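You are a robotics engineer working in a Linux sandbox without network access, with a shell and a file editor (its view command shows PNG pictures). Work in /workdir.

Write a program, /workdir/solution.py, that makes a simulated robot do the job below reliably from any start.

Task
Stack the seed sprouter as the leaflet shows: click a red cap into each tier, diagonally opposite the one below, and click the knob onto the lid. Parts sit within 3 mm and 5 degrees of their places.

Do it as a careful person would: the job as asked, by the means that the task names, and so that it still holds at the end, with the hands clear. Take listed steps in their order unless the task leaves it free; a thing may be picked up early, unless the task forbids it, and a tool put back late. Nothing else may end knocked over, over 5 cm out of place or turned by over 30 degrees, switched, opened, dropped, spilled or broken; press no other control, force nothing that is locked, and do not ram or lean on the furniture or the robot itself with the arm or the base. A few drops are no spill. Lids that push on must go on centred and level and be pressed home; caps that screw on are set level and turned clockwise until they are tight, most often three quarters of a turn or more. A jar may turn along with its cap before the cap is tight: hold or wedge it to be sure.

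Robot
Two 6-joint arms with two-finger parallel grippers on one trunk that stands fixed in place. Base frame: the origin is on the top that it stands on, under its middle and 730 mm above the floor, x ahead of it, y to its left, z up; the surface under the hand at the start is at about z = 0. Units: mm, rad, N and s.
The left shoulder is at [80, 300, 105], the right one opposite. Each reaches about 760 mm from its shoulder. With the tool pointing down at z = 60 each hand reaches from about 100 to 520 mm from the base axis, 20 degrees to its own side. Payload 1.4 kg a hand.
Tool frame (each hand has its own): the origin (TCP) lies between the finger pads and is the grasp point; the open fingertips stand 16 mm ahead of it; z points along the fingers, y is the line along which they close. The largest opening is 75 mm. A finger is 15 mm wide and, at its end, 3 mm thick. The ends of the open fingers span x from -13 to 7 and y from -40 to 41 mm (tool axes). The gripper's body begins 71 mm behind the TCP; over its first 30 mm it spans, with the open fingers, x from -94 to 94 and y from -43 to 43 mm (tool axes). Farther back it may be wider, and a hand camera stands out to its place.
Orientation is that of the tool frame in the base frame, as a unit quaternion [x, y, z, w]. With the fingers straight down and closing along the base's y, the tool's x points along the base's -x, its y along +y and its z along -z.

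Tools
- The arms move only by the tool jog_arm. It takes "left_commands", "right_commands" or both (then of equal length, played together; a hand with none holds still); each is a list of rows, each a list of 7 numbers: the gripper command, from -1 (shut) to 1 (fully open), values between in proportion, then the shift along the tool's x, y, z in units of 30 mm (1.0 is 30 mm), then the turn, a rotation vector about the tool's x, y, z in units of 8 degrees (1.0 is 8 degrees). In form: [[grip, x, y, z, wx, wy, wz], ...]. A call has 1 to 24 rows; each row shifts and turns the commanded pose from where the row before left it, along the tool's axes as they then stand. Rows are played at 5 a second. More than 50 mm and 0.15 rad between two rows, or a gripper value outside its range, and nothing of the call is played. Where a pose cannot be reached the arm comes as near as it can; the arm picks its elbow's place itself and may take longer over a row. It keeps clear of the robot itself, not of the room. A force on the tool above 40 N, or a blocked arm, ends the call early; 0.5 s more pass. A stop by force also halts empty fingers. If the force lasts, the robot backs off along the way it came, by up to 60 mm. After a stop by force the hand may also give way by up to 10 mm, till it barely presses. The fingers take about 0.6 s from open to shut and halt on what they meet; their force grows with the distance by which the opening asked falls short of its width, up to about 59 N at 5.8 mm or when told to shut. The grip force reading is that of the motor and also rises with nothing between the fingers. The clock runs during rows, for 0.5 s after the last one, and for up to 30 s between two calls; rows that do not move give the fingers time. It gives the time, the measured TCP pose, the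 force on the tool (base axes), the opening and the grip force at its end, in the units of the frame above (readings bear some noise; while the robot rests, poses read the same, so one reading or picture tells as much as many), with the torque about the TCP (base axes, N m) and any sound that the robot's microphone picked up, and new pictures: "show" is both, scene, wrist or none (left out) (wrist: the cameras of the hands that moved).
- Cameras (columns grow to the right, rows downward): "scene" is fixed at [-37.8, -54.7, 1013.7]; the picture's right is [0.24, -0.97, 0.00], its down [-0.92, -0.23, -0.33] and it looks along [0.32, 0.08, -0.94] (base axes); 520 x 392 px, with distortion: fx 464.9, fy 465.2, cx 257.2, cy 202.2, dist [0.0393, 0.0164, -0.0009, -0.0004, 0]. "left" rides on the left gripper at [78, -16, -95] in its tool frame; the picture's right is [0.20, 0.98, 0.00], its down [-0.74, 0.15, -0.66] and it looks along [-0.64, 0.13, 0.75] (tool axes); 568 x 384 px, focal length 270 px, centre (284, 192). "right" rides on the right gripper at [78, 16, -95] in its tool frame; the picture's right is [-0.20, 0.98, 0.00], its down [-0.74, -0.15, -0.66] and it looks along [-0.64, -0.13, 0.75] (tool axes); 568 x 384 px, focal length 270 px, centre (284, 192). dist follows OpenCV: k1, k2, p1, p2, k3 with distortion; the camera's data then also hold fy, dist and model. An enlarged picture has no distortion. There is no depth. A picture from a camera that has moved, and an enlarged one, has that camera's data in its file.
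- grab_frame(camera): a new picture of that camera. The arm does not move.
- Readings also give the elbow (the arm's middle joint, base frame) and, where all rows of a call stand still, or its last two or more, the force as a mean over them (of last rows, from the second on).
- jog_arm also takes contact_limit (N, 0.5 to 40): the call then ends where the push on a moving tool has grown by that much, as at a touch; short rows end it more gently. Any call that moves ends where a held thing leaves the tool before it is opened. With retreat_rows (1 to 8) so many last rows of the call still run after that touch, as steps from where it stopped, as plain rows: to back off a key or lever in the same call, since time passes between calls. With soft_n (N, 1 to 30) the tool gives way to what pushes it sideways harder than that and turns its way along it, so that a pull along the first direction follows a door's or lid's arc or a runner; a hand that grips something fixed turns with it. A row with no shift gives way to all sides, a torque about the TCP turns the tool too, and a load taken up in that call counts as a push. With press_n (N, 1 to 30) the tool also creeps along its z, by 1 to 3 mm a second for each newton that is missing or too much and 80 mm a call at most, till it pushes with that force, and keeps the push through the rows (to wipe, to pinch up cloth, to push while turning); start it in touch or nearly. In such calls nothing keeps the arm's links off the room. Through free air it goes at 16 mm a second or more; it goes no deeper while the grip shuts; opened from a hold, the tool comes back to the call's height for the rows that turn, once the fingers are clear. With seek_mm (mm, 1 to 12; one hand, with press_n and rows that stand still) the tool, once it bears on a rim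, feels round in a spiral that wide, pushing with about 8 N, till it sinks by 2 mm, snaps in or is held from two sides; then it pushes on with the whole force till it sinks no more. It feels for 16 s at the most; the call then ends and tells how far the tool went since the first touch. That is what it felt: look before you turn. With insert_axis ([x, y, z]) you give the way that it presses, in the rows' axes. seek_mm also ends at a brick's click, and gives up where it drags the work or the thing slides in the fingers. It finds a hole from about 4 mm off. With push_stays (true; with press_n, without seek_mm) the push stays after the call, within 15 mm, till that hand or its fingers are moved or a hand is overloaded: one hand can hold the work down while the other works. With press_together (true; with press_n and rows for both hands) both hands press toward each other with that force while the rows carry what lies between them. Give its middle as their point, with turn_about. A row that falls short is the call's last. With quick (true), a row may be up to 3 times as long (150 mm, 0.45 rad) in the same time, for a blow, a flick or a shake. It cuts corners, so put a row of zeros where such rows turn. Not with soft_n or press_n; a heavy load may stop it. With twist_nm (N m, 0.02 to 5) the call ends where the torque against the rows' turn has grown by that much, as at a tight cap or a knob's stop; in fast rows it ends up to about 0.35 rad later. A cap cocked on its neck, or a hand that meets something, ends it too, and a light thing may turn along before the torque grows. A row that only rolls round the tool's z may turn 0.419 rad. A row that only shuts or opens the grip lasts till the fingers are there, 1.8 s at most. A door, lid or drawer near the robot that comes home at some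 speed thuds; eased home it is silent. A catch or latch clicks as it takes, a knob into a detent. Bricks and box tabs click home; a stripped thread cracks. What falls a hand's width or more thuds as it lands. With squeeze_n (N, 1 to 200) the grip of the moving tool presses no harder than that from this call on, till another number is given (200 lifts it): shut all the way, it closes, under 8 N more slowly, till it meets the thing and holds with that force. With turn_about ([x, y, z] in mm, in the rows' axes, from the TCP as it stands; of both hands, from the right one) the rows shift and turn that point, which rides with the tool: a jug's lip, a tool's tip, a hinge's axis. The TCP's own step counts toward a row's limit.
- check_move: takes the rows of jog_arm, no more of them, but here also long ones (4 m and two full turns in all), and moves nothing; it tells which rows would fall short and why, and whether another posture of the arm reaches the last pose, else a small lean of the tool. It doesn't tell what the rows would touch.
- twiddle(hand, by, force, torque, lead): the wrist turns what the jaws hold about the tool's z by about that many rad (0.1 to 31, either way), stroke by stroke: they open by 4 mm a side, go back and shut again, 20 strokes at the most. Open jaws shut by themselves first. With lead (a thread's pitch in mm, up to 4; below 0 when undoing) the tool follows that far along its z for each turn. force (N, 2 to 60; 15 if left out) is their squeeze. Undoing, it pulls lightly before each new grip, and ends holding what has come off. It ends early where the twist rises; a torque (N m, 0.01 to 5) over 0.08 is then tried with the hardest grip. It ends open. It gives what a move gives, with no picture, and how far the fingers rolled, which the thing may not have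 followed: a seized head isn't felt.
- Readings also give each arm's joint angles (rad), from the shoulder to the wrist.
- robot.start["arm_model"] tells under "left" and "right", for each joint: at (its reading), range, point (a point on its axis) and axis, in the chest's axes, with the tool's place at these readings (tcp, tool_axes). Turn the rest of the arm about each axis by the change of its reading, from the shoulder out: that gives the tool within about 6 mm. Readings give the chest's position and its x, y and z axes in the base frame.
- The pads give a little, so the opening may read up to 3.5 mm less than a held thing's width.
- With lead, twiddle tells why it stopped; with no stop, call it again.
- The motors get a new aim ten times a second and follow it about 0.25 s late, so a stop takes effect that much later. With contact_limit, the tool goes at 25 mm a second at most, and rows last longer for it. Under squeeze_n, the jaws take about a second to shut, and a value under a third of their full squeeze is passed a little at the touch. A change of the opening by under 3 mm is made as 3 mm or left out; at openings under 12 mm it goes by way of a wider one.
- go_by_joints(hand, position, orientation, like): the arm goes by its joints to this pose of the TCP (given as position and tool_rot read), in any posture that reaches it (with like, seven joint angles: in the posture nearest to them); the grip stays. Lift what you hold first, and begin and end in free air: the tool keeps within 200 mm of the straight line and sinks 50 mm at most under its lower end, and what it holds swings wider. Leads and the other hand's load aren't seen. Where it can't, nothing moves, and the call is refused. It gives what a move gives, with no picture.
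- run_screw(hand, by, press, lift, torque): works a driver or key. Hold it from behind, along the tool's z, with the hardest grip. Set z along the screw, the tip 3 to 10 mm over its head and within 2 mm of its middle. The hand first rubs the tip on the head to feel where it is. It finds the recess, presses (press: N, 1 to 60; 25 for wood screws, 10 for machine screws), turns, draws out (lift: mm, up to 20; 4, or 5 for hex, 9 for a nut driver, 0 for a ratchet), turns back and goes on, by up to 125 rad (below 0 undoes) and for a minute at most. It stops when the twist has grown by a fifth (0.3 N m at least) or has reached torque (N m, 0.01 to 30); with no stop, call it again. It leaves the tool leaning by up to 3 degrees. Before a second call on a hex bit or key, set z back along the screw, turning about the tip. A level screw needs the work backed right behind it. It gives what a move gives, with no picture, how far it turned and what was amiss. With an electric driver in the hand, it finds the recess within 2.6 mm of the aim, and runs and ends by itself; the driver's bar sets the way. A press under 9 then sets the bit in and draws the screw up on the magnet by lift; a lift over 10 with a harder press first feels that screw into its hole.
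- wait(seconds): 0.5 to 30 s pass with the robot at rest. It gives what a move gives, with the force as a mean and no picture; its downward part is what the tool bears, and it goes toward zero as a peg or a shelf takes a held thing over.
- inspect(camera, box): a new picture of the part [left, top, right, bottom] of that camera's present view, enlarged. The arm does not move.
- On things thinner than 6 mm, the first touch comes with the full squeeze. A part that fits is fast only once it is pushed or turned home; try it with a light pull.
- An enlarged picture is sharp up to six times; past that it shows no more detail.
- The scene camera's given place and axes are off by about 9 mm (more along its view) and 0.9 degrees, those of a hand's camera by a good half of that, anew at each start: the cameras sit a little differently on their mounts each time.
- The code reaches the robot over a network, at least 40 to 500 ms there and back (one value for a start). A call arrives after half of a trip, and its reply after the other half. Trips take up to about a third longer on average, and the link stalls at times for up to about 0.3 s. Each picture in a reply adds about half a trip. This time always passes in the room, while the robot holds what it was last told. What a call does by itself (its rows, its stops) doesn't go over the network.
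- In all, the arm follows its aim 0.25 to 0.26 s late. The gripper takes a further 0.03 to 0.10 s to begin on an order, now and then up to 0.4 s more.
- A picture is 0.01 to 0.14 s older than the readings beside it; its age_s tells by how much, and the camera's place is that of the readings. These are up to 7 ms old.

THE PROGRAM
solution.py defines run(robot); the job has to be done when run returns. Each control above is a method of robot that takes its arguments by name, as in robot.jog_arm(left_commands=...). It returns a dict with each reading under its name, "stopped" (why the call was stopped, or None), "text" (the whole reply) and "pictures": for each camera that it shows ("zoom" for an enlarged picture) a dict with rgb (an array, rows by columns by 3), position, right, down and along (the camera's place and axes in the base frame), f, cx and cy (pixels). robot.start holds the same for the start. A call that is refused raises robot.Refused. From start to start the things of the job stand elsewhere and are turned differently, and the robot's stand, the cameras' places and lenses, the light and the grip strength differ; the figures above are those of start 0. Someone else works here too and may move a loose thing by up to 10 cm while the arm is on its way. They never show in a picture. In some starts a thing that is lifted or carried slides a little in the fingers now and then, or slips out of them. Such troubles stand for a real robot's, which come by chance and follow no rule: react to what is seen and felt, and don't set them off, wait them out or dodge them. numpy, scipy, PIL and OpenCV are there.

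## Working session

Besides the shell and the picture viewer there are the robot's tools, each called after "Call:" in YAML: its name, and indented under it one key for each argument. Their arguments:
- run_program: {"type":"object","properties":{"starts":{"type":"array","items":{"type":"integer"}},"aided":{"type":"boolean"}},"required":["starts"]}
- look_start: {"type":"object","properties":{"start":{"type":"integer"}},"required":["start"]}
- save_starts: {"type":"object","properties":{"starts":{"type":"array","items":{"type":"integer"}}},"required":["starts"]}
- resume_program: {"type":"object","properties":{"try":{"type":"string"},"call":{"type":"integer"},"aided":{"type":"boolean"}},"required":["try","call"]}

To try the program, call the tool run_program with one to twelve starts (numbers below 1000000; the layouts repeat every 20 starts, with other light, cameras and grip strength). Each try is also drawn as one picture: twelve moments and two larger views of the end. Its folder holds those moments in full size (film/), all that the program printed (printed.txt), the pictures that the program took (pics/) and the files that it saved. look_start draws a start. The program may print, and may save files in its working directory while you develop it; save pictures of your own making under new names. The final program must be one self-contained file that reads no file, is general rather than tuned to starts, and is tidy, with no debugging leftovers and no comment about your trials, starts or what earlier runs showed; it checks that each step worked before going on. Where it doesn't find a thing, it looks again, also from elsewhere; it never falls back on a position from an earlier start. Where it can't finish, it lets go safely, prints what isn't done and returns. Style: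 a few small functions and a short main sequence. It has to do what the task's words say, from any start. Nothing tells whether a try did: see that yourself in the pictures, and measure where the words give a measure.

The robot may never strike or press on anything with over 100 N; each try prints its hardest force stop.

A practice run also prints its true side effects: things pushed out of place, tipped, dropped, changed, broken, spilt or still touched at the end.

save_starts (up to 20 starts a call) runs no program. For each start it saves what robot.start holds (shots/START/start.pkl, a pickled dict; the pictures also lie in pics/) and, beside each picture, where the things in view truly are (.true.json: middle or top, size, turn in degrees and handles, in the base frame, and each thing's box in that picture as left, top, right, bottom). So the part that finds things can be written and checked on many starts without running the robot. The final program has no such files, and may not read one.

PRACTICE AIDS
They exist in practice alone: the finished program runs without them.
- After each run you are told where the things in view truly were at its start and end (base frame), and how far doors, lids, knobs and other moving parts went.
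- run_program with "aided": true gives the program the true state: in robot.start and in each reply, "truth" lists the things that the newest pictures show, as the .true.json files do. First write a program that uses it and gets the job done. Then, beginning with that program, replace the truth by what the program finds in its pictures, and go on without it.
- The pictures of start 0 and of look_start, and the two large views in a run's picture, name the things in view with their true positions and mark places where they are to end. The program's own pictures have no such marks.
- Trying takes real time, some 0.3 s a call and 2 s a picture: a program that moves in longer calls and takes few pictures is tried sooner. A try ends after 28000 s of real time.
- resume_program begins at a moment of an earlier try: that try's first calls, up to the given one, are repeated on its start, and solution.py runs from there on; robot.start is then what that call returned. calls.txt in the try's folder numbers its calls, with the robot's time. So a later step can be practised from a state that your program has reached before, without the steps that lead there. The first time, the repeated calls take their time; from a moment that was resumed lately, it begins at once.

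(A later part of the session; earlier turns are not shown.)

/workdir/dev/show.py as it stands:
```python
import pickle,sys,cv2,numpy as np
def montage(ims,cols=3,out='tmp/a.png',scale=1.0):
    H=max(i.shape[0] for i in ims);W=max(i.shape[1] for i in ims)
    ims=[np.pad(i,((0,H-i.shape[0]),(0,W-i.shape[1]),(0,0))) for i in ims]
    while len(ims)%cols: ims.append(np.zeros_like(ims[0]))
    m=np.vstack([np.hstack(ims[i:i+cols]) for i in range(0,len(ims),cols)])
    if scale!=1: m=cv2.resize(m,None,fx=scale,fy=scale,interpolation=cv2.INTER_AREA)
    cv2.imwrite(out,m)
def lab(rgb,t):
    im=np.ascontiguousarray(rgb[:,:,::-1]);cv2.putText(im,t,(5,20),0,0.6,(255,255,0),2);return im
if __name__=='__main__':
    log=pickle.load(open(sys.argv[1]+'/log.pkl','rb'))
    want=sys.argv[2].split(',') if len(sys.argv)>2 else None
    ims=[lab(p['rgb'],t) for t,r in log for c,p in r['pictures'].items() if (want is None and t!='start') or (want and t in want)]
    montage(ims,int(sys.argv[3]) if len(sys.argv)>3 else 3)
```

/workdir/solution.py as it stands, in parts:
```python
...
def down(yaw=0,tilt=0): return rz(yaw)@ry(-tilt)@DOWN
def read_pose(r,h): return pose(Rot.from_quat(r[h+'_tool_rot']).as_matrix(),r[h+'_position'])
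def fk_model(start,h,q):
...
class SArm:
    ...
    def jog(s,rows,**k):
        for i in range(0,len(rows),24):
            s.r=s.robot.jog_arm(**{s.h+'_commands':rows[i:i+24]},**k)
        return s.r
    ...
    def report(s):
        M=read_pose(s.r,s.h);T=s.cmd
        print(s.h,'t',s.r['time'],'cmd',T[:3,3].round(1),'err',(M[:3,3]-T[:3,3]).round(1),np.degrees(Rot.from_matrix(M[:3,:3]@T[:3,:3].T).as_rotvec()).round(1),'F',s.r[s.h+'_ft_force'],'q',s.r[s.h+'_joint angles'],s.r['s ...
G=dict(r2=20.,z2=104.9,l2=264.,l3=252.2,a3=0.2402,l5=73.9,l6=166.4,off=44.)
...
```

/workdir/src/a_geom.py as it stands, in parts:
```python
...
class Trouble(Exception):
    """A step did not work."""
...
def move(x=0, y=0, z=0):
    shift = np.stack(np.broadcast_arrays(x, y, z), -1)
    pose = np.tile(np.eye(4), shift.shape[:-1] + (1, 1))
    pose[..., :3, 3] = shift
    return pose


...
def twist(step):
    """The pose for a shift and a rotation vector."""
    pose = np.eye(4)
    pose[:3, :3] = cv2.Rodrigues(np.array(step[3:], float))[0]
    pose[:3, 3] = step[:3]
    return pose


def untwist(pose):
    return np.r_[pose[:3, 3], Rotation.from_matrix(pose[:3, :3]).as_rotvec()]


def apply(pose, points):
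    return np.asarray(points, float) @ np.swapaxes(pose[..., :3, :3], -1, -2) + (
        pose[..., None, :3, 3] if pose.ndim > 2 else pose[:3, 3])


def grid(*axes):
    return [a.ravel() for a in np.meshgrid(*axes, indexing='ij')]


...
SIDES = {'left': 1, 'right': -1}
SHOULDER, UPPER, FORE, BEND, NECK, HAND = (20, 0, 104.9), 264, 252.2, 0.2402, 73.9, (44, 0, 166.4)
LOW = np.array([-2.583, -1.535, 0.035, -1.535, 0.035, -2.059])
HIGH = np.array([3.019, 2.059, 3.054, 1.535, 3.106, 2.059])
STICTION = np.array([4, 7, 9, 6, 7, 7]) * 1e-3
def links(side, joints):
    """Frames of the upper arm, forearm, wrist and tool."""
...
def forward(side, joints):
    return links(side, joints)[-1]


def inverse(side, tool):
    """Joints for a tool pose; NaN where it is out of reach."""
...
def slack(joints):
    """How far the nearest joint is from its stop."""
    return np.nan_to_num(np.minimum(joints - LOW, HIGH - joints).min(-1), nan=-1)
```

```bash
cd /workdir; cat > src/b_world.py <<'E'

# ---------------------------------------------------------------- parts and room

HALF, CORNER, WALL, BOARD = 62, 20, 3, 10
HEIGHT = {'base': 50, 'tier': 44, 'lid': 23, 'cap': 22, 'knob': 28}
RADIUS = {'base': 80, 'tier': 80, 'lid': 80, 'cap': 9, 'knob': 15}
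ROUND = ('cap', 'knob')
LID_TOP, PEG, NOZZLE = 11.5, 6, (28, 28)
CELL, MAP_ORIGIN, MAP_SHAPE = 3, (-120, -780), (280, 460)


class Part:
    def __init__(self, kind, pose):
        self.kind, self.pose = kind, pose
        self.fixed = False      # it has its place in the stack

    @property
    def middle(self):
        return apply(self.pose, [0, 0, HEIGHT[self.kind] / 2])

    def distance(self, points):
        """Signed distance of points from the part's surface."""
        x, y, z = np.moveaxis(apply(inv(self.pose), points), -1, 0)
        height = HEIGHT[self.kind]
        if self.kind in ROUND:
            return prism(np.hypot(x, y) - RADIUS[self.kind], z, height)
        side = box(np.abs(x) - HALF + CORNER, np.abs(y) - HALF + CORNER) - CORNER
        if self.kind == 'lid':
            return np.minimum(prism(side, z, LID_TOP), prism(np.hypot(x, y) - PEG, z, height))
        return np.minimum(prism(np.abs(side + WALL / 2) - WALL / 2, z, height), prism(side, z, 6))

    def balls(self):
        """Spheres (x, y, z, radius) that cover the part."""
        height = HEIGHT[self.kind]
        if self.kind in ROUND:
            return np.array([[0, 0, height / 2, RADIUS[self.kind] + 2]])
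        x, y, z = grid(np.linspace(-54, 54, 5), np.linspace(-54, 54, 5), [8] if self.kind == 'lid' else [8, height - 8])
        return np.c_[x, y, z, np.full(len(x), 8)]


def box(a, b):
    return np.hypot(np.maximum(a, 0), np.maximum(b, 0)) + np.minimum(np.maximum(a, b), 0)


def prism(side, z, height):
    return box(side, np.abs(z - height / 2) - height / 2)


def hand_balls(side, width):
    """Spheres that cover the gripper and its camera, in the tool frame."""
    slices = ((14, -3, 5, 2), (5, -12, 4, 3), (-7, -24, 3, 4), (-20, -36, 1, 6), (-33, -52, -1, 9), (-56, -82, -5, 13))
    balls = [(x, y * (width / 2 + r), z, r) for z, far, near, r in slices
             for x in np.linspace(far, near, 3 if z > 0 else 4) for y in (-1, 1)]
    balls += [(x, y, -76, 27) for x in (-70, -44, -18) for y in (-24, 24)]
    balls += [(-44, 0, -120, 33), (-44, 0, -165, 36), (30, -8 * side, -118, 14), (87, -18 * side, -106, 24)]
    return np.array(balls, float)


class World:
    """What is known of the table: parts, boards and the leaflet."""

    def __init__(self):
        self.parts = []
        self.surveyed = False
        self.leaflet = (405, -430, 230)      # foot line and both ends; at first, wherever it may stand
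        self.votes = np.zeros(MAP_SHAPE + (3,), np.float32)     # table, board, paper
        self.heights = np.zeros(MAP_SHAPE)

    def loose(self, kind):
        return [p for p in self.parts if p.kind == kind and not p.fixed]

    def floor(self, points):
        if not self.surveyed:
            return np.full(points.shape[:-1], 65.)
        index = np.clip(np.rint((points[..., :2] - MAP_ORIGIN) / CELL), 0, np.array(MAP_SHAPE) - 1).astype(int)
        return self.heights[index[..., 0], index[..., 1]]

    def leaflet_distance(self, points):
        x, y, z = np.moveaxis(points, -1, 0)
        foot, right, left = self.leaflet
        return box(np.maximum(0.94 * (foot - x) + 0.34 * z, z - 270), np.maximum(right - y, y - left))

    def distance(self, points, ignore=()):
        """Distance from everything that stands on the table."""
        x, y, z = np.moveaxis(points, -1, 0)
        pole, column = np.hypot(x - 25, y), np.hypot(x - 60, np.abs(y) - 300)
        plate = box(np.abs(x - 60) - 38, np.abs(np.abs(y) - 300) - 100)
        found = [self.leaflet_distance(points), pole - 30, box(pole - 55, z - 40), box(column - 42, z - 130),
                 box(plate, z - 20)]
        return np.min(found + [p.distance(points) for p in self.parts if p not in ignore], axis=0)

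E
cat > src/c_arm.py <<'E'

# ---------------------------------------------------------------- moving an arm

PARKED = np.array([-1.0, -0.3, 1.6, 1.3, 1.57, 0])
MARGIN = 18


def nominal_mount(side):
    along, right = np.array([-0.6434, 0.133 * side, 0.7539]), np.array([0.2027 * side, 0.9792, 0])
    along /= norm(along)
    right -= along * (right @ along)
    right /= norm(right)
    mount = move(78, -16 * side, -94.5)
    mount[:3, :3] = np.c_[right, np.cross(along, right), along]
    return mount


class Arm:
    """One arm. Its poses and joints are the true ones, as far as its calibration knows them."""

    def __init__(self, robot, name, world):
        self.robot, self.name, self.side, self.world = robot, name, SIDES[name], world
        self.offset, self.mount = np.zeros(6), nominal_mount(self.side)
        self.sag = np.zeros(6)
        self.grip, self.held, self.hold = 1., None, None
        self.random = np.random.default_rng(0)
        self.note(robot.start)
        self.aim = self.read.copy()

    def note(self, reply):
        pose = move(*reply[self.name + '_position'])
        pose[:3, :3] = Rotation.from_quat(reply[self.name + '_tool_rot']).as_matrix()
        self.reply, self.read = reply, inverse(self.side, pose)
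        self.width, self.force = reply[self.name + '_width'], np.array(reply[self.name + '_ft_force'])

    @property
    def joints(self):
        return self.read + self.offset

    @property
    def tool(self):
        return forward(self.side, self.joints)

    def reachable(self, tools, spare=0.05):
        return slack(inverse(self.side, tools) - self.offset) > spare

    def clearance(self, joints, width=None, ignore=(), load=None):
        """Least distance of arm, hand and load from the things, and from the floor."""
        balls = hand_balls(self.side, self.width if width is None else width)
        if load is not None:
            balls = np.r_[balls, load]
        _, fore, wrist, tool = links(self.side, joints)
        points = np.concatenate([apply(tool, balls[:, :3]), apply(wrist, [[0, 0, 0], [45, 0, NECK], [-45, 0, NECK]]),
                                 apply(fore, [[0, 0, 130], [0, 0, 190]])], -2)
        radii = np.r_[balls[:, 3], [42] * 5]
        things = self.world.distance(points, (*ignore, self.held)) - radii
        return things.min(-1), (points[..., 2] - self.world.floor(points) - radii).min(-1)

    def room(self, joints):
        """Clearance of the arm as it is now, with what it carries."""
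        load = None
        if self.held:
            load = self.held.balls()
            load[:, :3] = apply(self.hold, load[:, :3])
        return np.minimum(*self.clearance(joints, load=load))

    def route(self, goal):
        """Waypoints to the goal: the shortest free way through a random roadmap."""
        ends = np.array([self.joints, goal])
        end_room, end_places = self.room(ends), forward(self.side, ends)[:, :3, 3]

        def free(a, b):
            path = np.linspace(a, b, int(np.abs(b - a).max() / 0.04) + 2)
            away = norm(forward(self.side, path)[:, None, :3, 3] - end_places, axis=-1)
            return (self.room(path) > np.minimum(MARGIN, (end_room - 1 + 0.1 * away).min(1))).all()

        if free(*ends):
            return [goal]
        for spread in (0.2, 0.35, 0.55):
            nodes = ends[0] + self.random.uniform(-0.1, 1.1, (400, 1)).clip(0, 1) * (goal - ends[0])
            nodes += self.random.normal(0, spread, nodes.shape) * [0.7, 1, 1, 1, 0.6, 0.6]
            nodes = nodes[slack(nodes - self.offset) > 0.08]
            nodes = np.r_[ends, nodes[self.room(nodes) > MARGIN + 5][:70]]
            places = np.c_[forward(self.side, nodes)[:, :3, 3] * [1, 1, 1.5], nodes * 120]
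            cost, checked = norm(places[:, None] - places, axis=-1) + 40, set()
            for _ in range(400):
                before = dijkstra(cost, indices=1, return_predecessors=True)[1]
                path = [0]
                while path[-1] >= 0 and path[-1] != 1:
                    path.append(before[path[-1]])
                if path[-1] < 0:
                    break
                for a, b in zip(path, path[1:]):
                    if (a, b) not in checked and not free(nodes[a], nodes[b]):
                        cost[a, b] = cost[b, a] = 0
                        break
                    checked.add((a, b))
                else:
                    return nodes[path[1:]]
        raise Trouble('no free way for the %s arm' % self.name)

    def jog(self, rows, **options):
        for i in range(0, len(rows), 24):
            self.note(self.robot.jog_arm(**{self.name + '_commands': rows[i:i + 24]}, **options))
            if self.reply['stopped']:
                return False
        return True

    def rows(self, aims, step=26):
        """Rows of jog_arm that lead from the present aim through these ones, straight in the joints."""
        rows = []
        for aim in aims:
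            tools = forward(self.side, np.linspace(self.aim, aim, 12))
            length = norm(np.diff(tools[:, :3, 3], axis=0), axis=1).max() * 11
            count = int(max(length / step, np.abs(aim - self.aim).sum() / 0.14)) + 1
            tools = forward(self.side, np.linspace(self.aim, aim, count + 1))
            rows += [[self.grip, *(untwist(d) / np.repeat([30, radians(8)], 3)).tolist()]
                     for d in inv(tools[:-1]) @ tools[1:]]
            rows.append([self.grip, 0, 0, 0, 0, 0, 0])
            self.aim = aim
        return rows

    def send(self, aim):
        """Give the motors an absolute aim close by."""
        self.aim = np.clip(aim, LOW + 0.004, HIGH - 0.004)
        pose = forward(self.side, self.aim)
        self.note(self.robot.go_by_joints(
            hand=self.name, position=pose[:3, 3].tolist(), like=np.insert(self.aim, 2, 0).tolist(),
            orientation=Rotation.from_matrix(pose[:3, :3]).as_quat().tolist()))

    def travel(self, goal):
        """Go through free air to these joints."""
        aims = [joints - self.offset + self.sag for joints in self.route(goal)]
        if not self.jog(self.rows(aims)) or np.abs(goal - self.joints).max() > 0.08:
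            why = self.reply['stopped'] or 'it fell short'
            self.send(self.read)
            raise Trouble('the %s arm stopped on its way: %s' % (self.name, why))

    def go(self, tool):
        self.travel(inverse(self.side, tool))

    def step(self, tool, learn=0.4):
        """One step to a near pose, aiming beyond it by as much as the joints stick."""
        goal = inverse(self.side, tool)
        if np.isnan(goal).any():
            raise Trouble('a pose is out of reach')
        self.send(goal - self.offset + self.sag + STICTION * np.tanh((goal - self.joints) / 1.5e-3))
        self.sag = np.clip(self.sag + learn * np.clip(goal - self.joints, -0.01, 0.01), -0.03, 0.03)
        return self.tool[:3, 3] - tool[:3, 3]

    def settle(self, tool, within=0.6, tries=6):
        for _ in range(tries):
            if norm(self.step(tool)) < within:
                break

    def line(self, tool, pitch=14, learn=0.3):
        """Go straight to a pose."""
        start = self.tool
        change = untwist(inv(start) @ tool)
        count = int(max(norm(change[:3]) / pitch, norm(change[3:]) / 0.12)) + 1
        for i in range(1, count + 1):
            error = self.step(start @ twist(change * i / count), learn)
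        return error

    def open(self, width=75, **options):
        self.grip = float(np.clip(width / 37.5 - 1, -1, 1))
        self.jog([[self.grip, 0, 0, 0, 0, 0, 0]] * 2, **options)

E
cat > dev/view0.py <<'E'
import pickle
LOG=[]
def snap(arm,tag,box=(0,0,568,384)):
    p=arm.robot.inspect(camera=arm.name,box=[int(x) for x in box])
    LOG.append(dict(tag=tag,arm=arm.name,read=arm.read.copy(),width=arm.width,pic=p['pictures']['zoom'],truth=p.get('truth'),aim=arm.aim.copy()))
def save(): pickle.dump(LOG,open('log.pkl','wb'))
E
cat > dev/e5.py <<'E'
def run(robot):
    np.set_printoptions(precision=2,suppress=True,linewidth=200)
    world=World();arms=[Arm(robot,n,world) for n in SIDES]
    try:
        for a in arms: a.travel(PARKED)
        for a in arms:
            for i,sw in enumerate((-1.55,-1.05,-0.55,-0.05,0.45,0.9)):
                a.travel(np.array([sw,-0.25,1.82,1.38,1.95,-1.8]))
                snap(a,f's{i}')
                if i==2: snap(a,'fing',(170,80,398,234))
            for i,sw in enumerate((0.6,0.1,-0.4)):
                a.travel(np.array([sw,0.,1.6,1.38,1.15,1.8]))
                snap(a,f'r{i}')
            a.travel(PARKED)
    finally: save()
E
cat src/a_geom.py src/b_world.py src/c_arm.py dev/view0.py dev/e5.py > solution.py
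cat > tmp/t.py <<'E'
import sys;sys.path+=['.']
from solution import *
import pickle,time
np.set_printoptions(precision=1,suppress=True,linewidth=200)
class R: pass
for s in range(0,20):
    r=R();r.start=pickle.load(open(f'shots/{s}/start.pkl','rb'));w=World()
    for n in SIDES:
        a=Arm(r,n,w);t=time.time();p=a.route(PARKED);print(s,n,a.room(a.joints),len(p),round(time.time()-t,2),end=' | ')
    print()
for sw in (-1.55,-1.05,-0.55,-0.05,0.45,0.9,1.1):
    q=np.array([sw,-0.25,1.82,1.38,1.95,-1.8]);K=forward(-1,q)@a.mount;print(a.room(q),K[:3,3],K[:3,2],forward(-1,q)[:3,3])
for sw in (0.6,0.1,-0.4):
    q=np.array([sw,0,1.6,1.38,1.15,1.8]);K=forward(-1,q)@a.mount;print(a.room(q),K[:3,3],K[:3,2],forward(-1,q)[:3,3])
E
python3 tmp/t.py
```

```text
0 left 2.1956552259281352 1 0.0 | 0 right -24.100331513755776 1 0.0 | 
1 left 2.67360716713992 1 0.0 | 1 right -22.730560864779243 1 0.0 | 
2 left 2.808205839916667 1 0.0 | 2 right -26.477613584365784 1 0.0 | 
3 left 2.193667364265707 1 0.0 | 3 right 35.02152930965171 1 0.0 | 
4 left 2.4598704485503617 1 0.0 | 4 right -27.034411256269863 1 0.0 | 
5 left 2.7744989420888544 1 0.0 | 5 right -27.023284632347995 1 0.0 | 
6 left 3.190545126747338 1 0.0 | 6 right 37.257461595537606 1 0.0 | 
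7 left 1.9983225989666948 1 0.0 | 7 right -27.02824024103964 1 0.0 | 
8 left 1.7620707861595406 1 0.0 | 8 right -24.837986361698512 1 0.0 | 
9 left 2.644797383895906 1 0.0 | 9 right -24.035120787553247 1 0.0 | 
10 left 2.109319045157349 1 0.0 | 10 right -27.292203100853655 1 0.0 | 
11 left 2.6740538205640405 1 0.0 | 11 right -27.174396855764 1 0.0 | 
12 left 2.40986874866266 1 0.0 | 12 right -27.176499974066573 1 0.0 | 
13 left 1.893667364265582 1 0.0 | 13 right -27.12782241207188 1 0.0 | 
14 left 2.67360716713992 1 0.0 | 14 right -26.9225003297409 1 0.0 | 
15 left 2.4744989420888146 1 0.0 | 15 right 37.6508112264745 1 0.0 | 
16 left 2.347545723339209 1 0.0 | 16 right -27.434806954697123 1 0.0 | 
17 left 2.5628386931628313 1 0.0 | 17 right 35.0436243583859 1 0.0 | 
18 left 2.2716132790040717 1 0.0 | 18 right -23.210711338917662 1 0.0 | 
19 left 2.3587596415551104 1 0.0 | 19 right -26.990624973529506 1 0.0 | 
129.04525423273952 [ -75.6 -532.5  329.6] [ 0.3 -0.2 -0.9] [ -36.2 -552.   214.1]
129.04525423273952 [  52.5 -569.1  329.6] [ 0.4  0.  -0.9] [  96.4 -567.2  214.1]
129.04525423273952 [ 182.4 -539.7  329.6] [ 0.3  0.2 -0.9] [ 220.  -517.1  214.1]
123.70192804022278 [ 282.4 -451.7  329.6] [ 0.2  0.3 -0.9] [ 304.5 -413.8  214.1]
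104.04472637058765 [ 327.9 -326.5  329.6] [ 0.   0.4 -0.9] [ 329.1 -282.6  214.1]
129.04525423273952 [ 312.7 -207.3  329.6] [-0.2  0.3 -0.9] [ 294.8 -167.3  214.1]
95.39193905663961 [ 289.3 -159.   329.6] [-0.2  0.3 -0.9] [ 263.7 -123.3  214.1]
129.97651061963106 [251.6  -5.9 337.4] [ 0.  -0.3 -1. ] [255.4 -36.6 217.8]
74.63532920983613 [ 369.2 -133.8  337.4] [-0.1 -0.2 -1. ] [ 357.7 -162.5  217.8]
49.533095489252176 [ 411.  -302.4  337.4] [-0.2 -0.2 -1. ] [ 387.2 -322.1  217.8]
```

```bash
cd /workdir; sed -i 's/(-1.55,-1.05,-0.55,-0.05,0.45,0.9)/(-1.3,-0.82,-0.34,0.14,0.62,1.1)/' dev/e5.py; cat src/a_geom.py src/b_world.py src/c_arm.py dev/view0.py dev/e5.py > solution.py
cat > dev/sh.py <<'E'
import pickle,sys,cv2,numpy as np
from show import montage,lab
if __name__=='__main__':
    log=pickle.load(open(sys.argv[1]+'/log.pkl','rb'))
    want=sys.argv[2].split(',') if len(sys.argv)>2 and sys.argv[2]!='all' else None
    ims=[lab(e['pic']['rgb'],f"{i} {e['arm'][0]} {e['tag']}") for i,e in enumerate(log) if 'pic' in e and (want is None or str(i) in want or any(e['tag'].startswith(w) for w in want))]
    montage(ims,int(sys.argv[3]) if len(sys.argv)>3 else 3,scale=float(sys.argv[4]) if len(sys.argv)>4 else 1)
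E
```

```text
(no output)
```

Call:
run_program:
  starts: [18]
  aided: true

```text
start 18: the program ran to its end; ended at 80 s after 44 calls; force stops 0; side effects: none; picture: runs/010_start18/film.png
truly, at the start (base frame, mm): sprouter base middle [298.0, -275.0, 25.0], turned -36.0 degrees; sprouting tier middle [208.0, 81.0, 32.0], turned -94.0 degrees; sprouting tier middle [354.0, 13.0, 32.0], turned 165.0 degrees; sprouting tier middle [221.0, -525.0, 32.0], turned -86.0 degrees; sprouter lid middle [380.0, -621.0, 22.0], turned 83.0 degrees; siphon cap middle [159.0, 234.0, 19.0], turned 82.0 degrees; siphon cap middle [410.0, 112.0, 19.0], turned 99.0 degrees; siphon cap middle [109.0, -528.0, 9.0], turned -30.0 degrees; sprouter knob middle [354.0, -508.0, 24.0], turned 6.0 degrees; leaflet middle [560.0, -200.0, 133.0], turned -90.0 degrees; sprouter tray board middle [288.0, 123.0, 5.0], turned -94.0 degrees; sprouter lid board middle [301.0, -568.0, 5.0], turned -86.0 degrees
truly, at the end (base frame, mm): sprouter base middle [298.0, -275.0, 25.0], turned -36.0 degrees; sprouting tier middle [208.0, 81.0, 32.0], turned -94.0 degrees; sprouting tier middle [354.0, 13.0, 32.0], turned 165.0 degrees; sprouting tier middle [221.0, -525.0, 32.0], turned -86.0 degrees; sprouter lid middle [380.0, -621.0, 22.0], turned 83.0 degrees; siphon cap middle [159.0, 234.0, 19.0], turned 82.0 degrees; siphon cap middle [410.0, 112.0, 19.0], turned 99.0 degrees; siphon cap middle [109.0, -528.0, 9.0], turned -30.0 degrees; sprouter knob middle [354.0, -508.0, 24.0], turned 6.0 degrees; sprouter lid board middle [301.0, -568.0, 5.0], turned -86.0 degrees; sprouter tray board middle [288.0, 123.0, 5.0], turned -94.0 degrees
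```

```bash
cd /workdir; python3 dev/sh.py runs/010_start18 all 4 0.7; python3 -c "
import pickle
l=pickle.load(open('runs/010_start18/log.pkl','rb'));print(l[0]['truth'][:2] if l[0]['truth'] else None,{k:v for k,v in l[0]['pic'].items() if k!='rgb'},l[0]['pic']['rgb'].shape)"
```

```text
[{'name': 'sprouter base', 'centre': [298.0, -275.0, 25.0], 'size': [124.0, 124.0, 50.0], 'yaw': -36.0, 'tilt': 0, 'foot_top_z': [0.0, 50.0]}, {'name': 'sprouting tier', 'centre': [208.0, 81.0, 32.0], 'size': [124.0, 124.0, 44.0], 'yaw': -94.0, 'tilt': 0, 'foot_top_z': [10.0, 54.0]}] {'position': array([-13.5, 558.3, 331.2]), 'right': array([0.2813, 0.9372, 0.206 ]), 'down': array([ 0.8814, -0.3372,  0.3308]), 'along': array([ 0.3795,  0.0886, -0.921 ]), 'f': 270.3, 'cx': 284.0, 'cy': 192.0, 'age_s': 0.044} (384, 568, 3)
```

View /workdir/tmp/a.png

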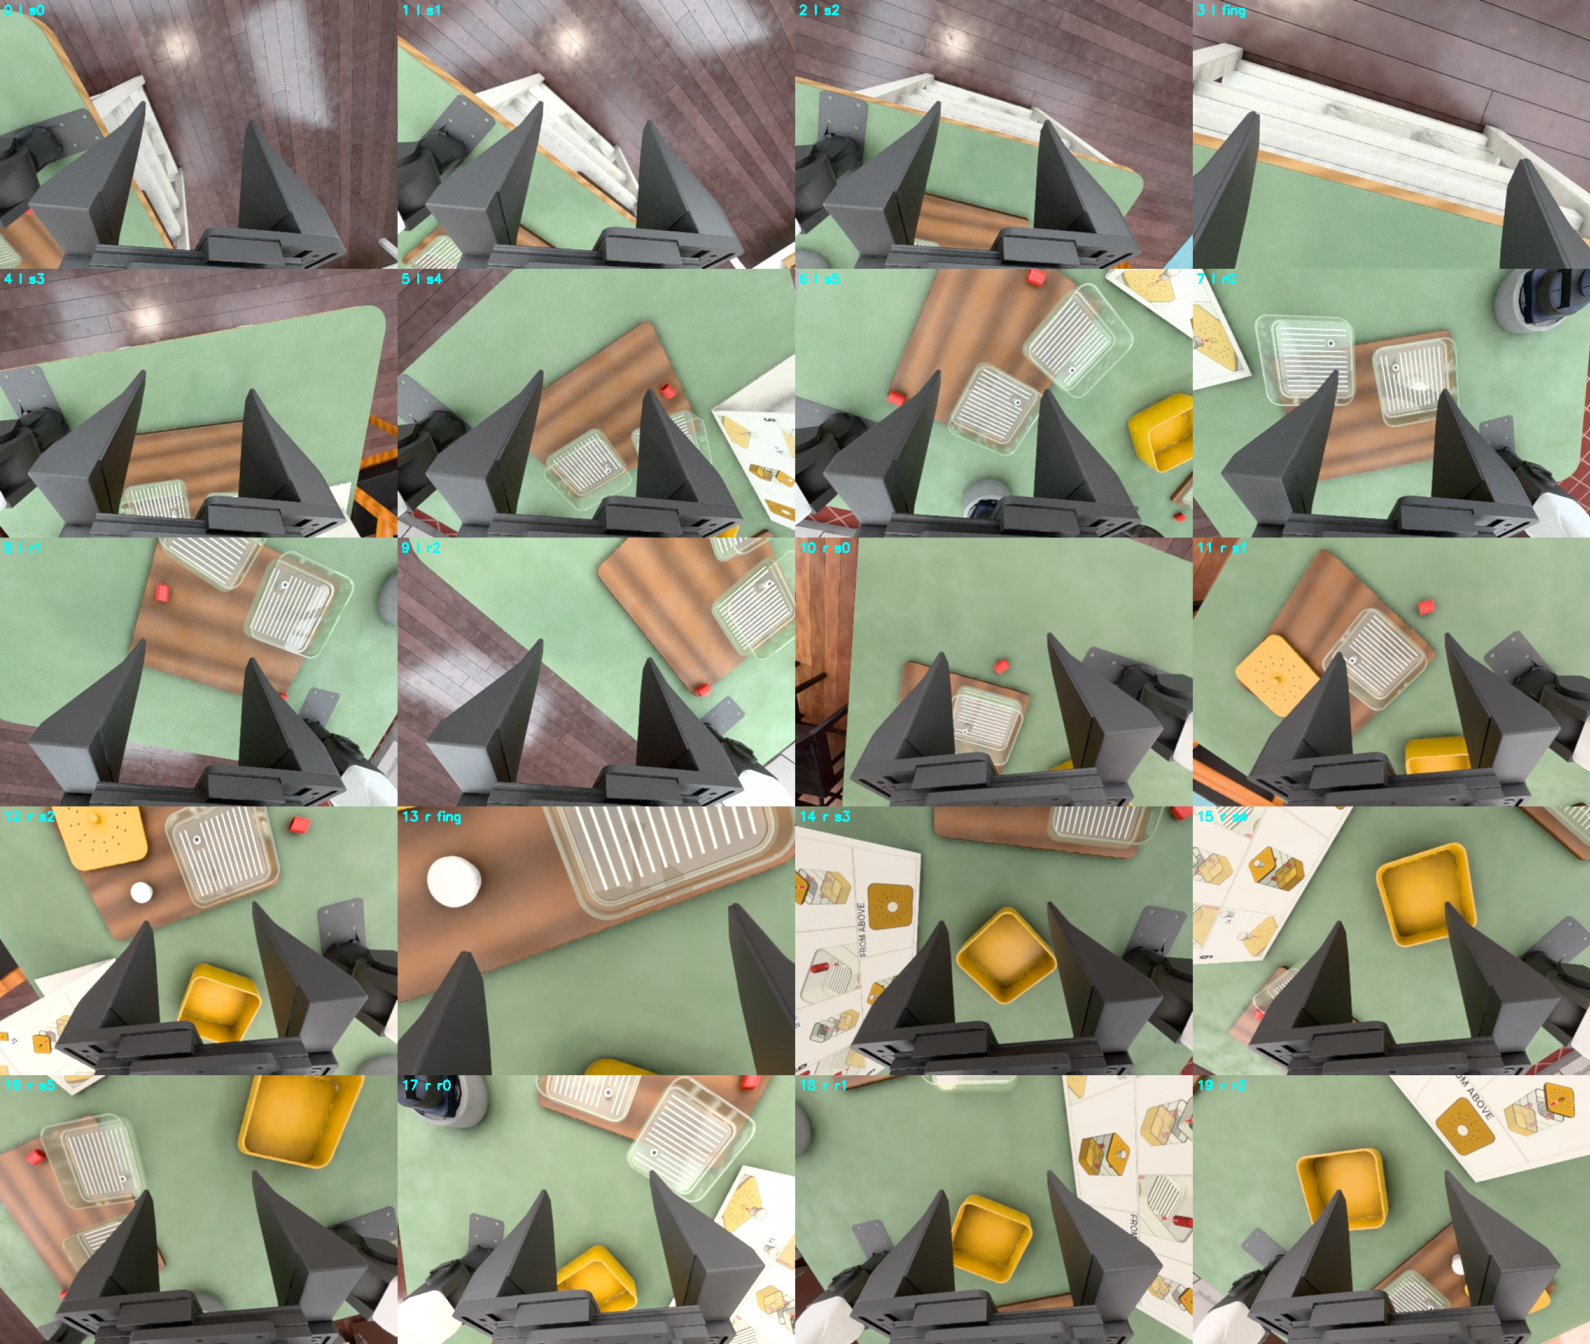

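```bash
cd /workdir; cat > dev/e5.py <<'E'
def run(robot):
    np.set_printoptions(precision=2,suppress=True,linewidth=200)
    world=World();arms=[Arm(robot,n,world) for n in SIDES]
    try:
        for a in arms: a.travel(PARKED)
        for a in arms:
            a.grip=-1.
            for i,sw in enumerate((-1.0,-0.55,-0.1,0.35,0.8,1.2)):
                a.travel(np.array([sw,-0.25,1.82,1.38,1.95,-1.8]))
                snap(a,f's{i}')
            for i,sw in enumerate((0.45,-0.05,-0.55,-1.05)):
                a.travel(np.array([sw,0.,1.6,1.38,1.15,1.8]))
                snap(a,f'r{i}')
                if i==0:
                    snap(a,'shut',(227,120,341,197));a.open(60)
                    snap(a,'fing',(185,95,383,229));a.open(0)
            a.travel(PARKED)
    finally: save()
E
cat src/a_geom.py src/b_world.py src/c_arm.py dev/view0.py dev/e5.py > solution.py
```

```text
(no output)
```

Call:
run_program:
  starts: [40,41,42,43,44,47,51,54,55,56]
  aided: true

```text
start 40: the program ran to its end; ended at 106 s after 54 calls; force stops 0; side effects: none; picture: runs/011_start40/film.png
truly, at the start (base frame, mm): sprouter base middle [265.0, -140.0, 25.0], turned 95.0 degrees; sprouting tier middle [252.0, 168.0, 32.0], turned -93.0 degrees; sprouting tier middle [419.0, 230.0, 32.0], turned -108.0 degrees; sprouting tier middle [269.0, -365.0, 32.0], turned -89.0 degrees; sprouter lid middle [417.0, -275.0, 19.0], turned 93.0 degrees; siphon cap middle [193.0, 283.0, 19.0], turned -31.0 degrees; siphon cap middle [308.0, 329.0, 19.0], turned 138.0 degrees; siphon cap middle [153.0, -434.0, 9.0], turned 52.0 degrees; sprouter knob middle [437.0, -391.0, 24.0], turned -68.0 degrees; sprouter tray board middle [331.0, 212.0, 5.0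], turned -93.0 degrees; sprouter lid board middle [347.0, -412.0, 5.0], turned -89.0 degrees; leaflet middle [610.0, -100.0, 133.0], turned -90.0 degrees
truly, at the end (base frame, mm): sprouter base middle [265.0, -140.0, 25.0], turned 95.0 degrees; sprouting tier middle [252.0, 168.0, 32.0], turned -93.0 degrees; sprouting tier middle [419.0, 230.0, 32.0], turned -108.0 degrees; sprouting tier middle [269.0, -365.0, 32.0], turned -89.0 degrees; sprouter lid middle [419.0, -267.0, 18.0], turned 91.0 degrees; siphon cap middle [193.0, 283.0, 19.0], turned -31.0 degrees; siphon cap middle [308.0, 329.0, 19.0], turned 138.0 degrees; siphon cap middle [153.0, -434.0, 9.0], turned 52.0 degrees; sprouter knob middle [437.0, -391.0, 24.0], turned -68.0 degrees; sprouter lid board middle [347.0, -412.0, 5.0], turned -89.0 degrees; sprouter tray board middle [331.0, 212.0, 5.0], turned -93.0 degrees

start 41: the program ran to its end; ended at 97 s after 54 calls; force stops 0; side effects: none; picture: runs/011_start41/film.png
truly, at the start (base frame, mm): sprouter base middle [304.0, -58.0, 25.0], turned 171.0 degrees; sprouting tier middle [246.0, 120.0, 32.0], turned 144.0 degrees; sprouting tier middle [493.0, 212.0, 32.0], turned -57.0 degrees; sprouting tier middle [267.0, -352.0, 32.0], turned -94.0 degrees; sprouter lid middle [421.0, -362.0, 22.0], turned -94.0 degrees; siphon cap middle [218.0, 313.0, 19.0], turned -12.0 degrees; siphon cap middle [418.0, 351.0, 9.0], turned 141.0 degrees; siphon cap middle [254.0, -515.0, 19.0], turned 121.0 degrees; sprouter knob middle [438.0, -469.0, 24.0], turned 128.0 degrees; sprouter tray board middle [345.0, 200.0, 5.0], turned -90.0 degrees; sprouter lid board middle [341.0, -405.0, 5.0], turned -94.0 degrees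; leaflet middle [610.0, -100.0, 133.0], turned -90.0 degrees
truly, at the end (base frame, mm): sprouter base middle [304.0, -58.0, 25.0], turned 171.0 degrees; sprouting tier middle [246.0, 120.0, 32.0], turned 144.0 degrees; sprouting tier middle [493.0, 212.0, 32.0], turned -57.0 degrees; sprouting tier middle [267.0, -352.0, 32.0], turned -94.0 degrees; sprouter lid middle [421.0, -362.0, 22.0], turned -94.0 degrees; siphon cap middle [218.0, 313.0, 19.0], turned -12.0 degrees; siphon cap middle [418.0, 351.0, 9.0], turned 141.0 degrees; siphon cap middle [254.0, -515.0, 19.0], turned 121.0 degrees; sprouter knob middle [438.0, -469.0, 24.0], turned 128.0 degrees; sprouter lid board middle [341.0, -405.0, 5.0], turned -94.0 degrees; sprouter tray board middle [345.0, 200.0, 5.0], turned -90.0 degrees

start 42: the program ran to its end; ended at 89 s after 54 calls; force stops 0; side effects: none; picture: runs/011_start42/film.png
truly, at the start (base frame, mm): sprouter base middle [245.0, -25.0, 25.0], turned 151.0 degrees; sprouting tier middle [268.0, 252.0, 32.0], turned -90.0 degrees; sprouting tier middle [422.0, 252.0, 32.0], turned -90.0 degrees; sprouting tier middle [270.0, -266.0, 32.0], turned -90.0 degrees; sprouter lid middle [485.0, -312.0, 22.0], turned -103.0 degrees; siphon cap middle [172.0, 329.0, 9.0], turned 55.0 degrees; siphon cap middle [428.0, 379.0, 19.0], turned -54.0 degrees; siphon cap middle [179.0, -381.0, 9.0], turned 111.0 degrees; sprouter knob middle [327.0, -433.0, 24.0], turned 63.0 degrees; sprouter tray board middle [345.0, 300.0, 5.0], turned -90.0 degrees; sprouter lid board middle [347.0, -314.0, 5.0], turned -90.0 degrees; leaflet middle [610.0, 0.0, 133.0], turned -90.0 degrees
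truly, at the end (base frame, mm): sprouter base middle [245.0, -25.0, 25.0], turned 151.0 degrees; sprouting tier middle [268.0, 252.0, 32.0], turned -90.0 degrees; sprouting tier middle [422.0, 252.0, 32.0], turned -90.0 degrees; sprouting tier middle [270.0, -266.0, 32.0], turned -90.0 degrees; sprouter lid middle [485.0, -312.0, 22.0], turned -103.0 degrees; siphon cap middle [172.0, 329.0, 9.0], turned 55.0 degrees; siphon cap middle [428.0, 379.0, 19.0], turned -54.0 degrees; siphon cap middle [179.0, -381.0, 9.0], turned 111.0 degrees; sprouter knob middle [327.0, -433.0, 24.0], turned 63.0 degrees; sprouter lid board middle [347.0, -314.0, 5.0], turned -90.0 degrees; sprouter tray board middle [345.0, 300.0, 5.0], turned -90.0 degrees

start 43: the program ran to its end; ended at 85 s after 54 calls; force stops 0; side effects: none; picture: runs/011_start43/film.png
truly, at the start (base frame, mm): sprouter base middle [324.0, -239.0, 25.0], turned -55.0 degrees; sprouting tier middle [259.0, 36.0, 32.0], turned -80.0 degrees; sprouting tier middle [467.0, 149.0, 32.0], turned -12.0 degrees; sprouting tier middle [256.0, -460.0, 32.0], turned 74.0 degrees; sprouter lid middle [442.0, -550.0, 22.0], turned 19.0 degrees; siphon cap middle [160.0, 196.0, 9.0], turned 30.0 degrees; siphon cap middle [362.0, -34.0, 9.0], turned 178.0 degrees; siphon cap middle [178.0, -562.0, 9.0], turned -32.0 degrees; sprouter knob middle [320.0, -570.0, 24.0], turned -90.0 degrees; sprouter tray board middle [345.0, 100.0, 5.0], turned -90.0 degrees; sprouter lid board middle [345.0, -500.0, 5.0], turned -90.0 degrees
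truly, at the end (base frame, mm): sprouter base middle [324.0, -239.0, 25.0], turned -55.0 degrees; sprouting tier middle [259.0, 36.0, 32.0], turned -80.0 degrees; sprouting tier middle [467.0, 149.0, 32.0], turned -12.0 degrees; sprouting tier middle [256.0, -460.0, 32.0], turned 74.0 degrees; sprouter lid middle [442.0, -550.0, 22.0], turned 19.0 degrees; siphon cap middle [160.0, 196.0, 9.0], turned 30.0 degrees; siphon cap middle [362.0, -34.0, 9.0], turned 178.0 degrees; siphon cap middle [178.0, -562.0, 9.0], turned -32.0 degrees; sprouter knob middle [320.0, -570.0, 24.0], turned -90.0 degrees; sprouter lid board middle [345.0, -500.0, 5.0], turned -90.0 degrees

start 44: the program ran to its end; ended at 85 s after 54 calls; force stops 0; side effects: none; picture: runs/011_start44/film.png
truly, at the start (base frame, mm): sprouter base middle [281.0, -151.0, 25.0], turned -52.0 degrees; sprouting tier middle [215.0, 96.0, 32.0], turned -90.0 degrees; sprouting tier middle [397.0, 181.0, 32.0], turned -22.0 degrees; sprouting tier middle [101.0, -539.0, 28.0], turned 95.0 degrees; sprouter lid middle [303.0, -456.0, 22.0], turned 96.0 degrees; siphon cap middle [144.0, 200.0, 19.0], turned -136.0 degrees; siphon cap middle [281.0, 184.0, 19.0], turned -70.0 degrees; siphon cap middle [214.0, -531.0, 19.0], turned 158.0 degrees; sprouter knob middle [258.0, -570.0, 14.0], turned -167.0 degrees; leaflet middle [560.0, -150.0, 133.0], turned -90.0 degrees; sprouter tray board middle [292.0, 145.0, 5.0], turned -90.0 degrees; sprouter lid board middle [283.0, -432.0, 5.0], turned -82.0 degrees
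truly, at the end (base frame, mm): sprouter base middle [281.0, -151.0, 25.0], turned -52.0 degrees; sprouting tier middle [215.0, 96.0, 32.0], turned -90.0 degrees; sprouting tier middle [397.0, 181.0, 32.0], turned -22.0 degrees; sprouting tier middle [101.0, -539.0, 28.0], turned 95.0 degrees; sprouter lid middle [303.0, -456.0, 22.0], turned 96.0 degrees; siphon cap middle [144.0, 200.0, 19.0], turned -136.0 degrees; siphon cap middle [281.0, 184.0, 19.0], turned -70.0 degrees; siphon cap middle [214.0, -531.0, 19.0], turned 158.0 degrees; sprouter knob middle [258.0, -570.0, 14.0], turned -167.0 degrees; sprouter lid board middle [283.0, -432.0, 5.0], turned -82.0 degrees; sprouter tray board middle [292.0, 145.0, 5.0], turned -90.0 degrees

start 47: the program ran to its end; ended at 92 s after 54 calls; force stops 0; side effects: none; picture: runs/011_start47/film.png
truly, at the start (base frame, mm): sprouter base middle [249.0, -162.0, 25.0], turned -25.0 degrees; sprouting tier middle [202.0, 48.0, 32.0], turned -90.0 degrees; sprouting tier middle [351.0, 95.0, 32.0], turned 88.0 degrees; sprouting tier middle [94.0, -583.0, 29.0], turned 10.0 degrees; sprouter lid middle [410.0, -510.0, 22.0], turned 173.0 degrees; siphon cap middle [141.0, 171.0, 19.0], turned -13.0 degrees; siphon cap middle [321.0, -7.0, 19.0], turned 150.0 degrees; siphon cap middle [196.0, -515.0, 19.0], turned -173.0 degrees; sprouter knob middle [273.0, -589.0, 24.0], turned -144.0 degrees; leaflet middle [550.0, -202.0, 133.0], turned -91.0 degrees; sprouter lid board middle [273.0, -481.0, 5.0], turned -93.0 degrees; sprouter tray board middle [280.0, 96.0, 5.0], turned -90.0 degrees
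truly, at the end (base frame, mm): sprouter base middle [249.0, -162.0, 25.0], turned -25.0 degrees; sprouting tier middle [202.0, 48.0, 32.0], turned -90.0 degrees; sprouting tier middle [351.0, 95.0, 32.0], turned 88.0 degrees; sprouting tier middle [94.0, -583.0, 29.0], turned 10.0 degrees; sprouter lid middle [410.0, -510.0, 22.0], turned 173.0 degrees; siphon cap middle [141.0, 171.0, 19.0], turned -13.0 degrees; siphon cap middle [321.0, -7.0, 19.0], turned 150.0 degrees; siphon cap middle [196.0, -515.0, 19.0], turned -173.0 degrees; sprouter knob middle [273.0, -589.0, 24.0], turned -144.0 degrees; sprouter lid board middle [273.0, -481.0, 5.0], turned -93.0 degrees

start 51: the program ran to its end; ended at 84 s after 54 calls; force stops 0; side effects: none; picture: runs/011_start51/film.png
truly, at the start (base frame, mm): sprouter base middle [270.0, -176.0, 25.0], turned -41.0 degrees; sprouting tier middle [168.0, 52.0, 32.0], turned -90.0 degrees; sprouting tier middle [374.0, 94.0, 32.0], turned -180.0 degrees; sprouting tier middle [168.0, -452.0, 32.0], turned -90.0 degrees; sprouter lid middle [336.0, -505.0, 22.0], turned -85.0 degrees; siphon cap middle [114.0, 164.0, 19.0], turned -136.0 degrees; siphon cap middle [310.0, 0.0, 19.0], turned 113.0 degrees; siphon cap middle [133.0, -601.0, 19.0], turned 139.0 degrees; sprouter knob middle [220.0, -632.0, 14.0], turned 114.0 degrees; leaflet middle [510.0, -200.0, 133.0], turned -90.0 degrees; sprouter tray board middle [245.0, 100.0, 5.0], turned -90.0 degrees; sprouter lid board middle [245.0, -500.0, 5.0], turned -90.0 degrees
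truly, at the end (base frame, mm): sprouter base middle [270.0, -176.0, 25.0], turned -41.0 degrees; sprouting tier middle [168.0, 52.0, 32.0], turned -90.0 degrees; sprouting tier middle [374.0, 94.0, 32.0], turned -180.0 degrees; sprouting tier middle [168.0, -452.0, 32.0], turned -90.0 degrees; sprouter lid middle [336.0, -505.0, 22.0], turned -85.0 degrees; siphon cap middle [114.0, 164.0, 19.0], turned -136.0 degrees; siphon cap middle [310.0, 0.0, 19.0], turned 113.0 degrees; siphon cap middle [133.0, -601.0, 19.0], turned 139.0 degrees; sprouter knob middle [220.0, -632.0, 14.0], turned 114.0 degrees; sprouter lid board middle [245.0, -500.0, 5.0], turned -90.0 degrees

start 54: the program ran to its end; ended at 97 s after 54 calls; force stops 0; side effects: none; picture: runs/011_start54/film.png
truly, at the start (base frame, mm): sprouter base middle [243.0, -27.0, 25.0], turned -127.0 degrees; sprouting tier middle [259.0, 226.0, 32.0], turned -117.0 degrees; sprouting tier middle [462.0, 314.0, 32.0], turned 1.0 degrees; sprouting tier middle [268.0, -252.0, 32.0], turned -90.0 degrees; sprouter lid middle [460.0, -339.0, 22.0], turned -165.0 degrees; siphon cap middle [359.0, 403.0, 19.0], turned -120.0 degrees; sprouter knob middle [448.0, -127.0, 14.0], turned 141.0 degrees; sprouter tray board middle [345.0, 300.0, 5.0], turned -90.0 degrees; sprouter lid board middle [345.0, -300.0, 5.0], turned -90.0 degrees; leaflet middle [610.0, 0.0, 133.0], turned -90.0 degrees; planter deck middle [250.0, -183.0, -211.0], turned 0.0 degrees; press spring middle [494.0, 489.0, -210.0], turned -90.0 degrees; herb pot board middle [250.0, -399.0, -230.0], turned -90.0 degrees; press bar board middle [562.0, 399.0, -226.0], turned -90.0 degrees; planter deck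 board middle [250.0, -133.0, -215.0], turned -90.0 degrees; whey pan middle [617.0, 444.0, -216.0], turned 0.0 degrees
truly, at the end (base frame, mm): sprouter base middle [243.0, -27.0, 25.0], turned -127.0 degrees; sprouting tier middle [259.0, 226.0, 32.0], turned -117.0 degrees; sprouting tier middle [462.0, 314.0, 32.0], turned 1.0 degrees; sprouting tier middle [268.0, -252.0, 32.0], turned -90.0 degrees; sprouter lid middle [460.0, -339.0, 22.0], turned -165.0 degrees; siphon cap middle [359.0, 403.0, 19.0], turned -120.0 degrees; siphon cap middle [163.0, -373.0, 9.0], turned 22.0 degrees; sprouter knob middle [448.0, -127.0, 14.0], turned 141.0 degrees; sprouter lid board middle [345.0, -300.0, 5.0], turned -90.0 degrees; sprouter tray board middle [345.0, 300.0, 5.0], turned -90.0 degrees

start 55: the program ran to its end; ended at 92 s after 54 calls; force stops 0; side effects: none; picture: runs/011_start55/film.png
truly, at the start (base frame, mm): sprouter base middle [341.0, -43.0, 25.0], turned 134.0 degrees; sprouting tier middle [251.0, 228.0, 32.0], turned 11.0 degrees; sprouting tier middle [494.0, 304.0, 31.0], turned -12.0 degrees; sprouting tier middle [272.0, -257.0, 32.0], turned -90.0 degrees; sprouter lid middle [518.0, -305.0, 19.0], turned -14.0 degrees; siphon cap middle [204.0, 332.0, 19.0], turned -23.0 degrees; siphon cap middle [365.0, 418.0, 9.0], turned -32.0 degrees; siphon cap middle [160.0, -411.0, 9.0], turned 92.0 degrees; sprouter knob middle [320.0, -418.0, 24.0], turned -86.0 degrees; sprouter tray board middle [339.0, 283.0, 5.0], turned -88.0 degrees; sprouter lid board middle [348.0, -306.0, 5.0], turned -90.0 degrees; leaflet middle [610.0, 0.0, 133.0], turned -90.0 degrees
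truly, at the end (base frame, mm): sprouter base middle [341.0, -43.0, 25.0], turned 134.0 degrees; sprouting tier middle [251.0, 228.0, 32.0], turned 11.0 degrees; sprouting tier middle [494.0, 304.0, 31.0], turned -12.0 degrees; sprouting tier middle [272.0, -257.0, 32.0], turned -90.0 degrees; sprouter lid middle [531.0, -299.0, 18.0], turned -6.0 degrees; siphon cap middle [204.0, 332.0, 19.0], turned -23.0 degrees; siphon cap middle [365.0, 418.0, 9.0], turned -32.0 degrees; siphon cap middle [160.0, -411.0, 9.0], turned 92.0 degrees; sprouter knob middle [320.0, -418.0, 24.0], turned -86.0 degrees; sprouter tray board middle [339.0, 283.0, 5.0], turned -88.0 degrees; sprouter lid board middle [348.0, -306.0, 5.0], turned -90.0 degrees

start 56: the program ran to its end; ended at 97 s after 54 calls; force stops 0; side effects: none; picture: runs/011_start56/film.png
truly, at the start (base frame, mm): sprouter base middle [255.0, 2.0, 25.0], turned 178.0 degrees; sprouting tier middle [238.0, 311.0, 32.0], turned 79.0 degrees; sprouting tier middle [459.0, 347.0, 32.0], turned 115.0 degrees; sprouting tier middle [263.0, -255.0, 32.0], turned -87.0 degrees; sprouter lid middle [457.0, -343.0, 22.0], turned -47.0 degrees; siphon cap middle [245.0, 441.0, 9.0], turned 106.0 degrees; siphon cap middle [351.0, 433.0, 9.0], turned -2.0 degrees; siphon cap middle [186.0, -406.0, 13.0], turned -176.0 degrees; sprouter knob middle [282.0, -516.0, 14.0], turned 166.0 degrees; sprouter tray board middle [339.0, 301.0, 5.0], turned -89.0 degrees; sprouter lid board middle [342.0, -299.0, 5.0], turned -87.0 degrees; leaflet middle [610.0, 0.0, 133.0], turned -90.0 degrees
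truly, at the end (base frame, mm): sprouter base middle [255.0, 2.0, 25.0], turned 178.0 degrees; sprouting tier middle [238.0, 311.0, 32.0], turned 79.0 degrees; sprouting tier middle [459.0, 347.0, 32.0], turned 115.0 degrees; sprouting tier middle [263.0, -255.0, 32.0], turned -87.0 degrees; sprouter lid middle [457.0, -343.0, 22.0], turned -47.0 degrees; siphon cap middle [245.0, 441.0, 9.0], turned 106.0 degrees; siphon cap middle [351.0, 433.0, 9.0], turned -2.0 degrees; siphon cap middle [186.0, -406.0, 13.0], turned -176.0 degrees; sprouter knob middle [282.0, -516.0, 14.0], turned 166.0 degrees; sprouter tray board middle [339.0, 301.0, 5.0], turned -89.0 degrees; sprouter lid board middle [342.0, -299.0, 5.0], turned -87.0 degrees
```

```bash
cd /workdir; python3 dev/sh.py runs/011_start55 all 4 0.62
```

```text
(no output)
```

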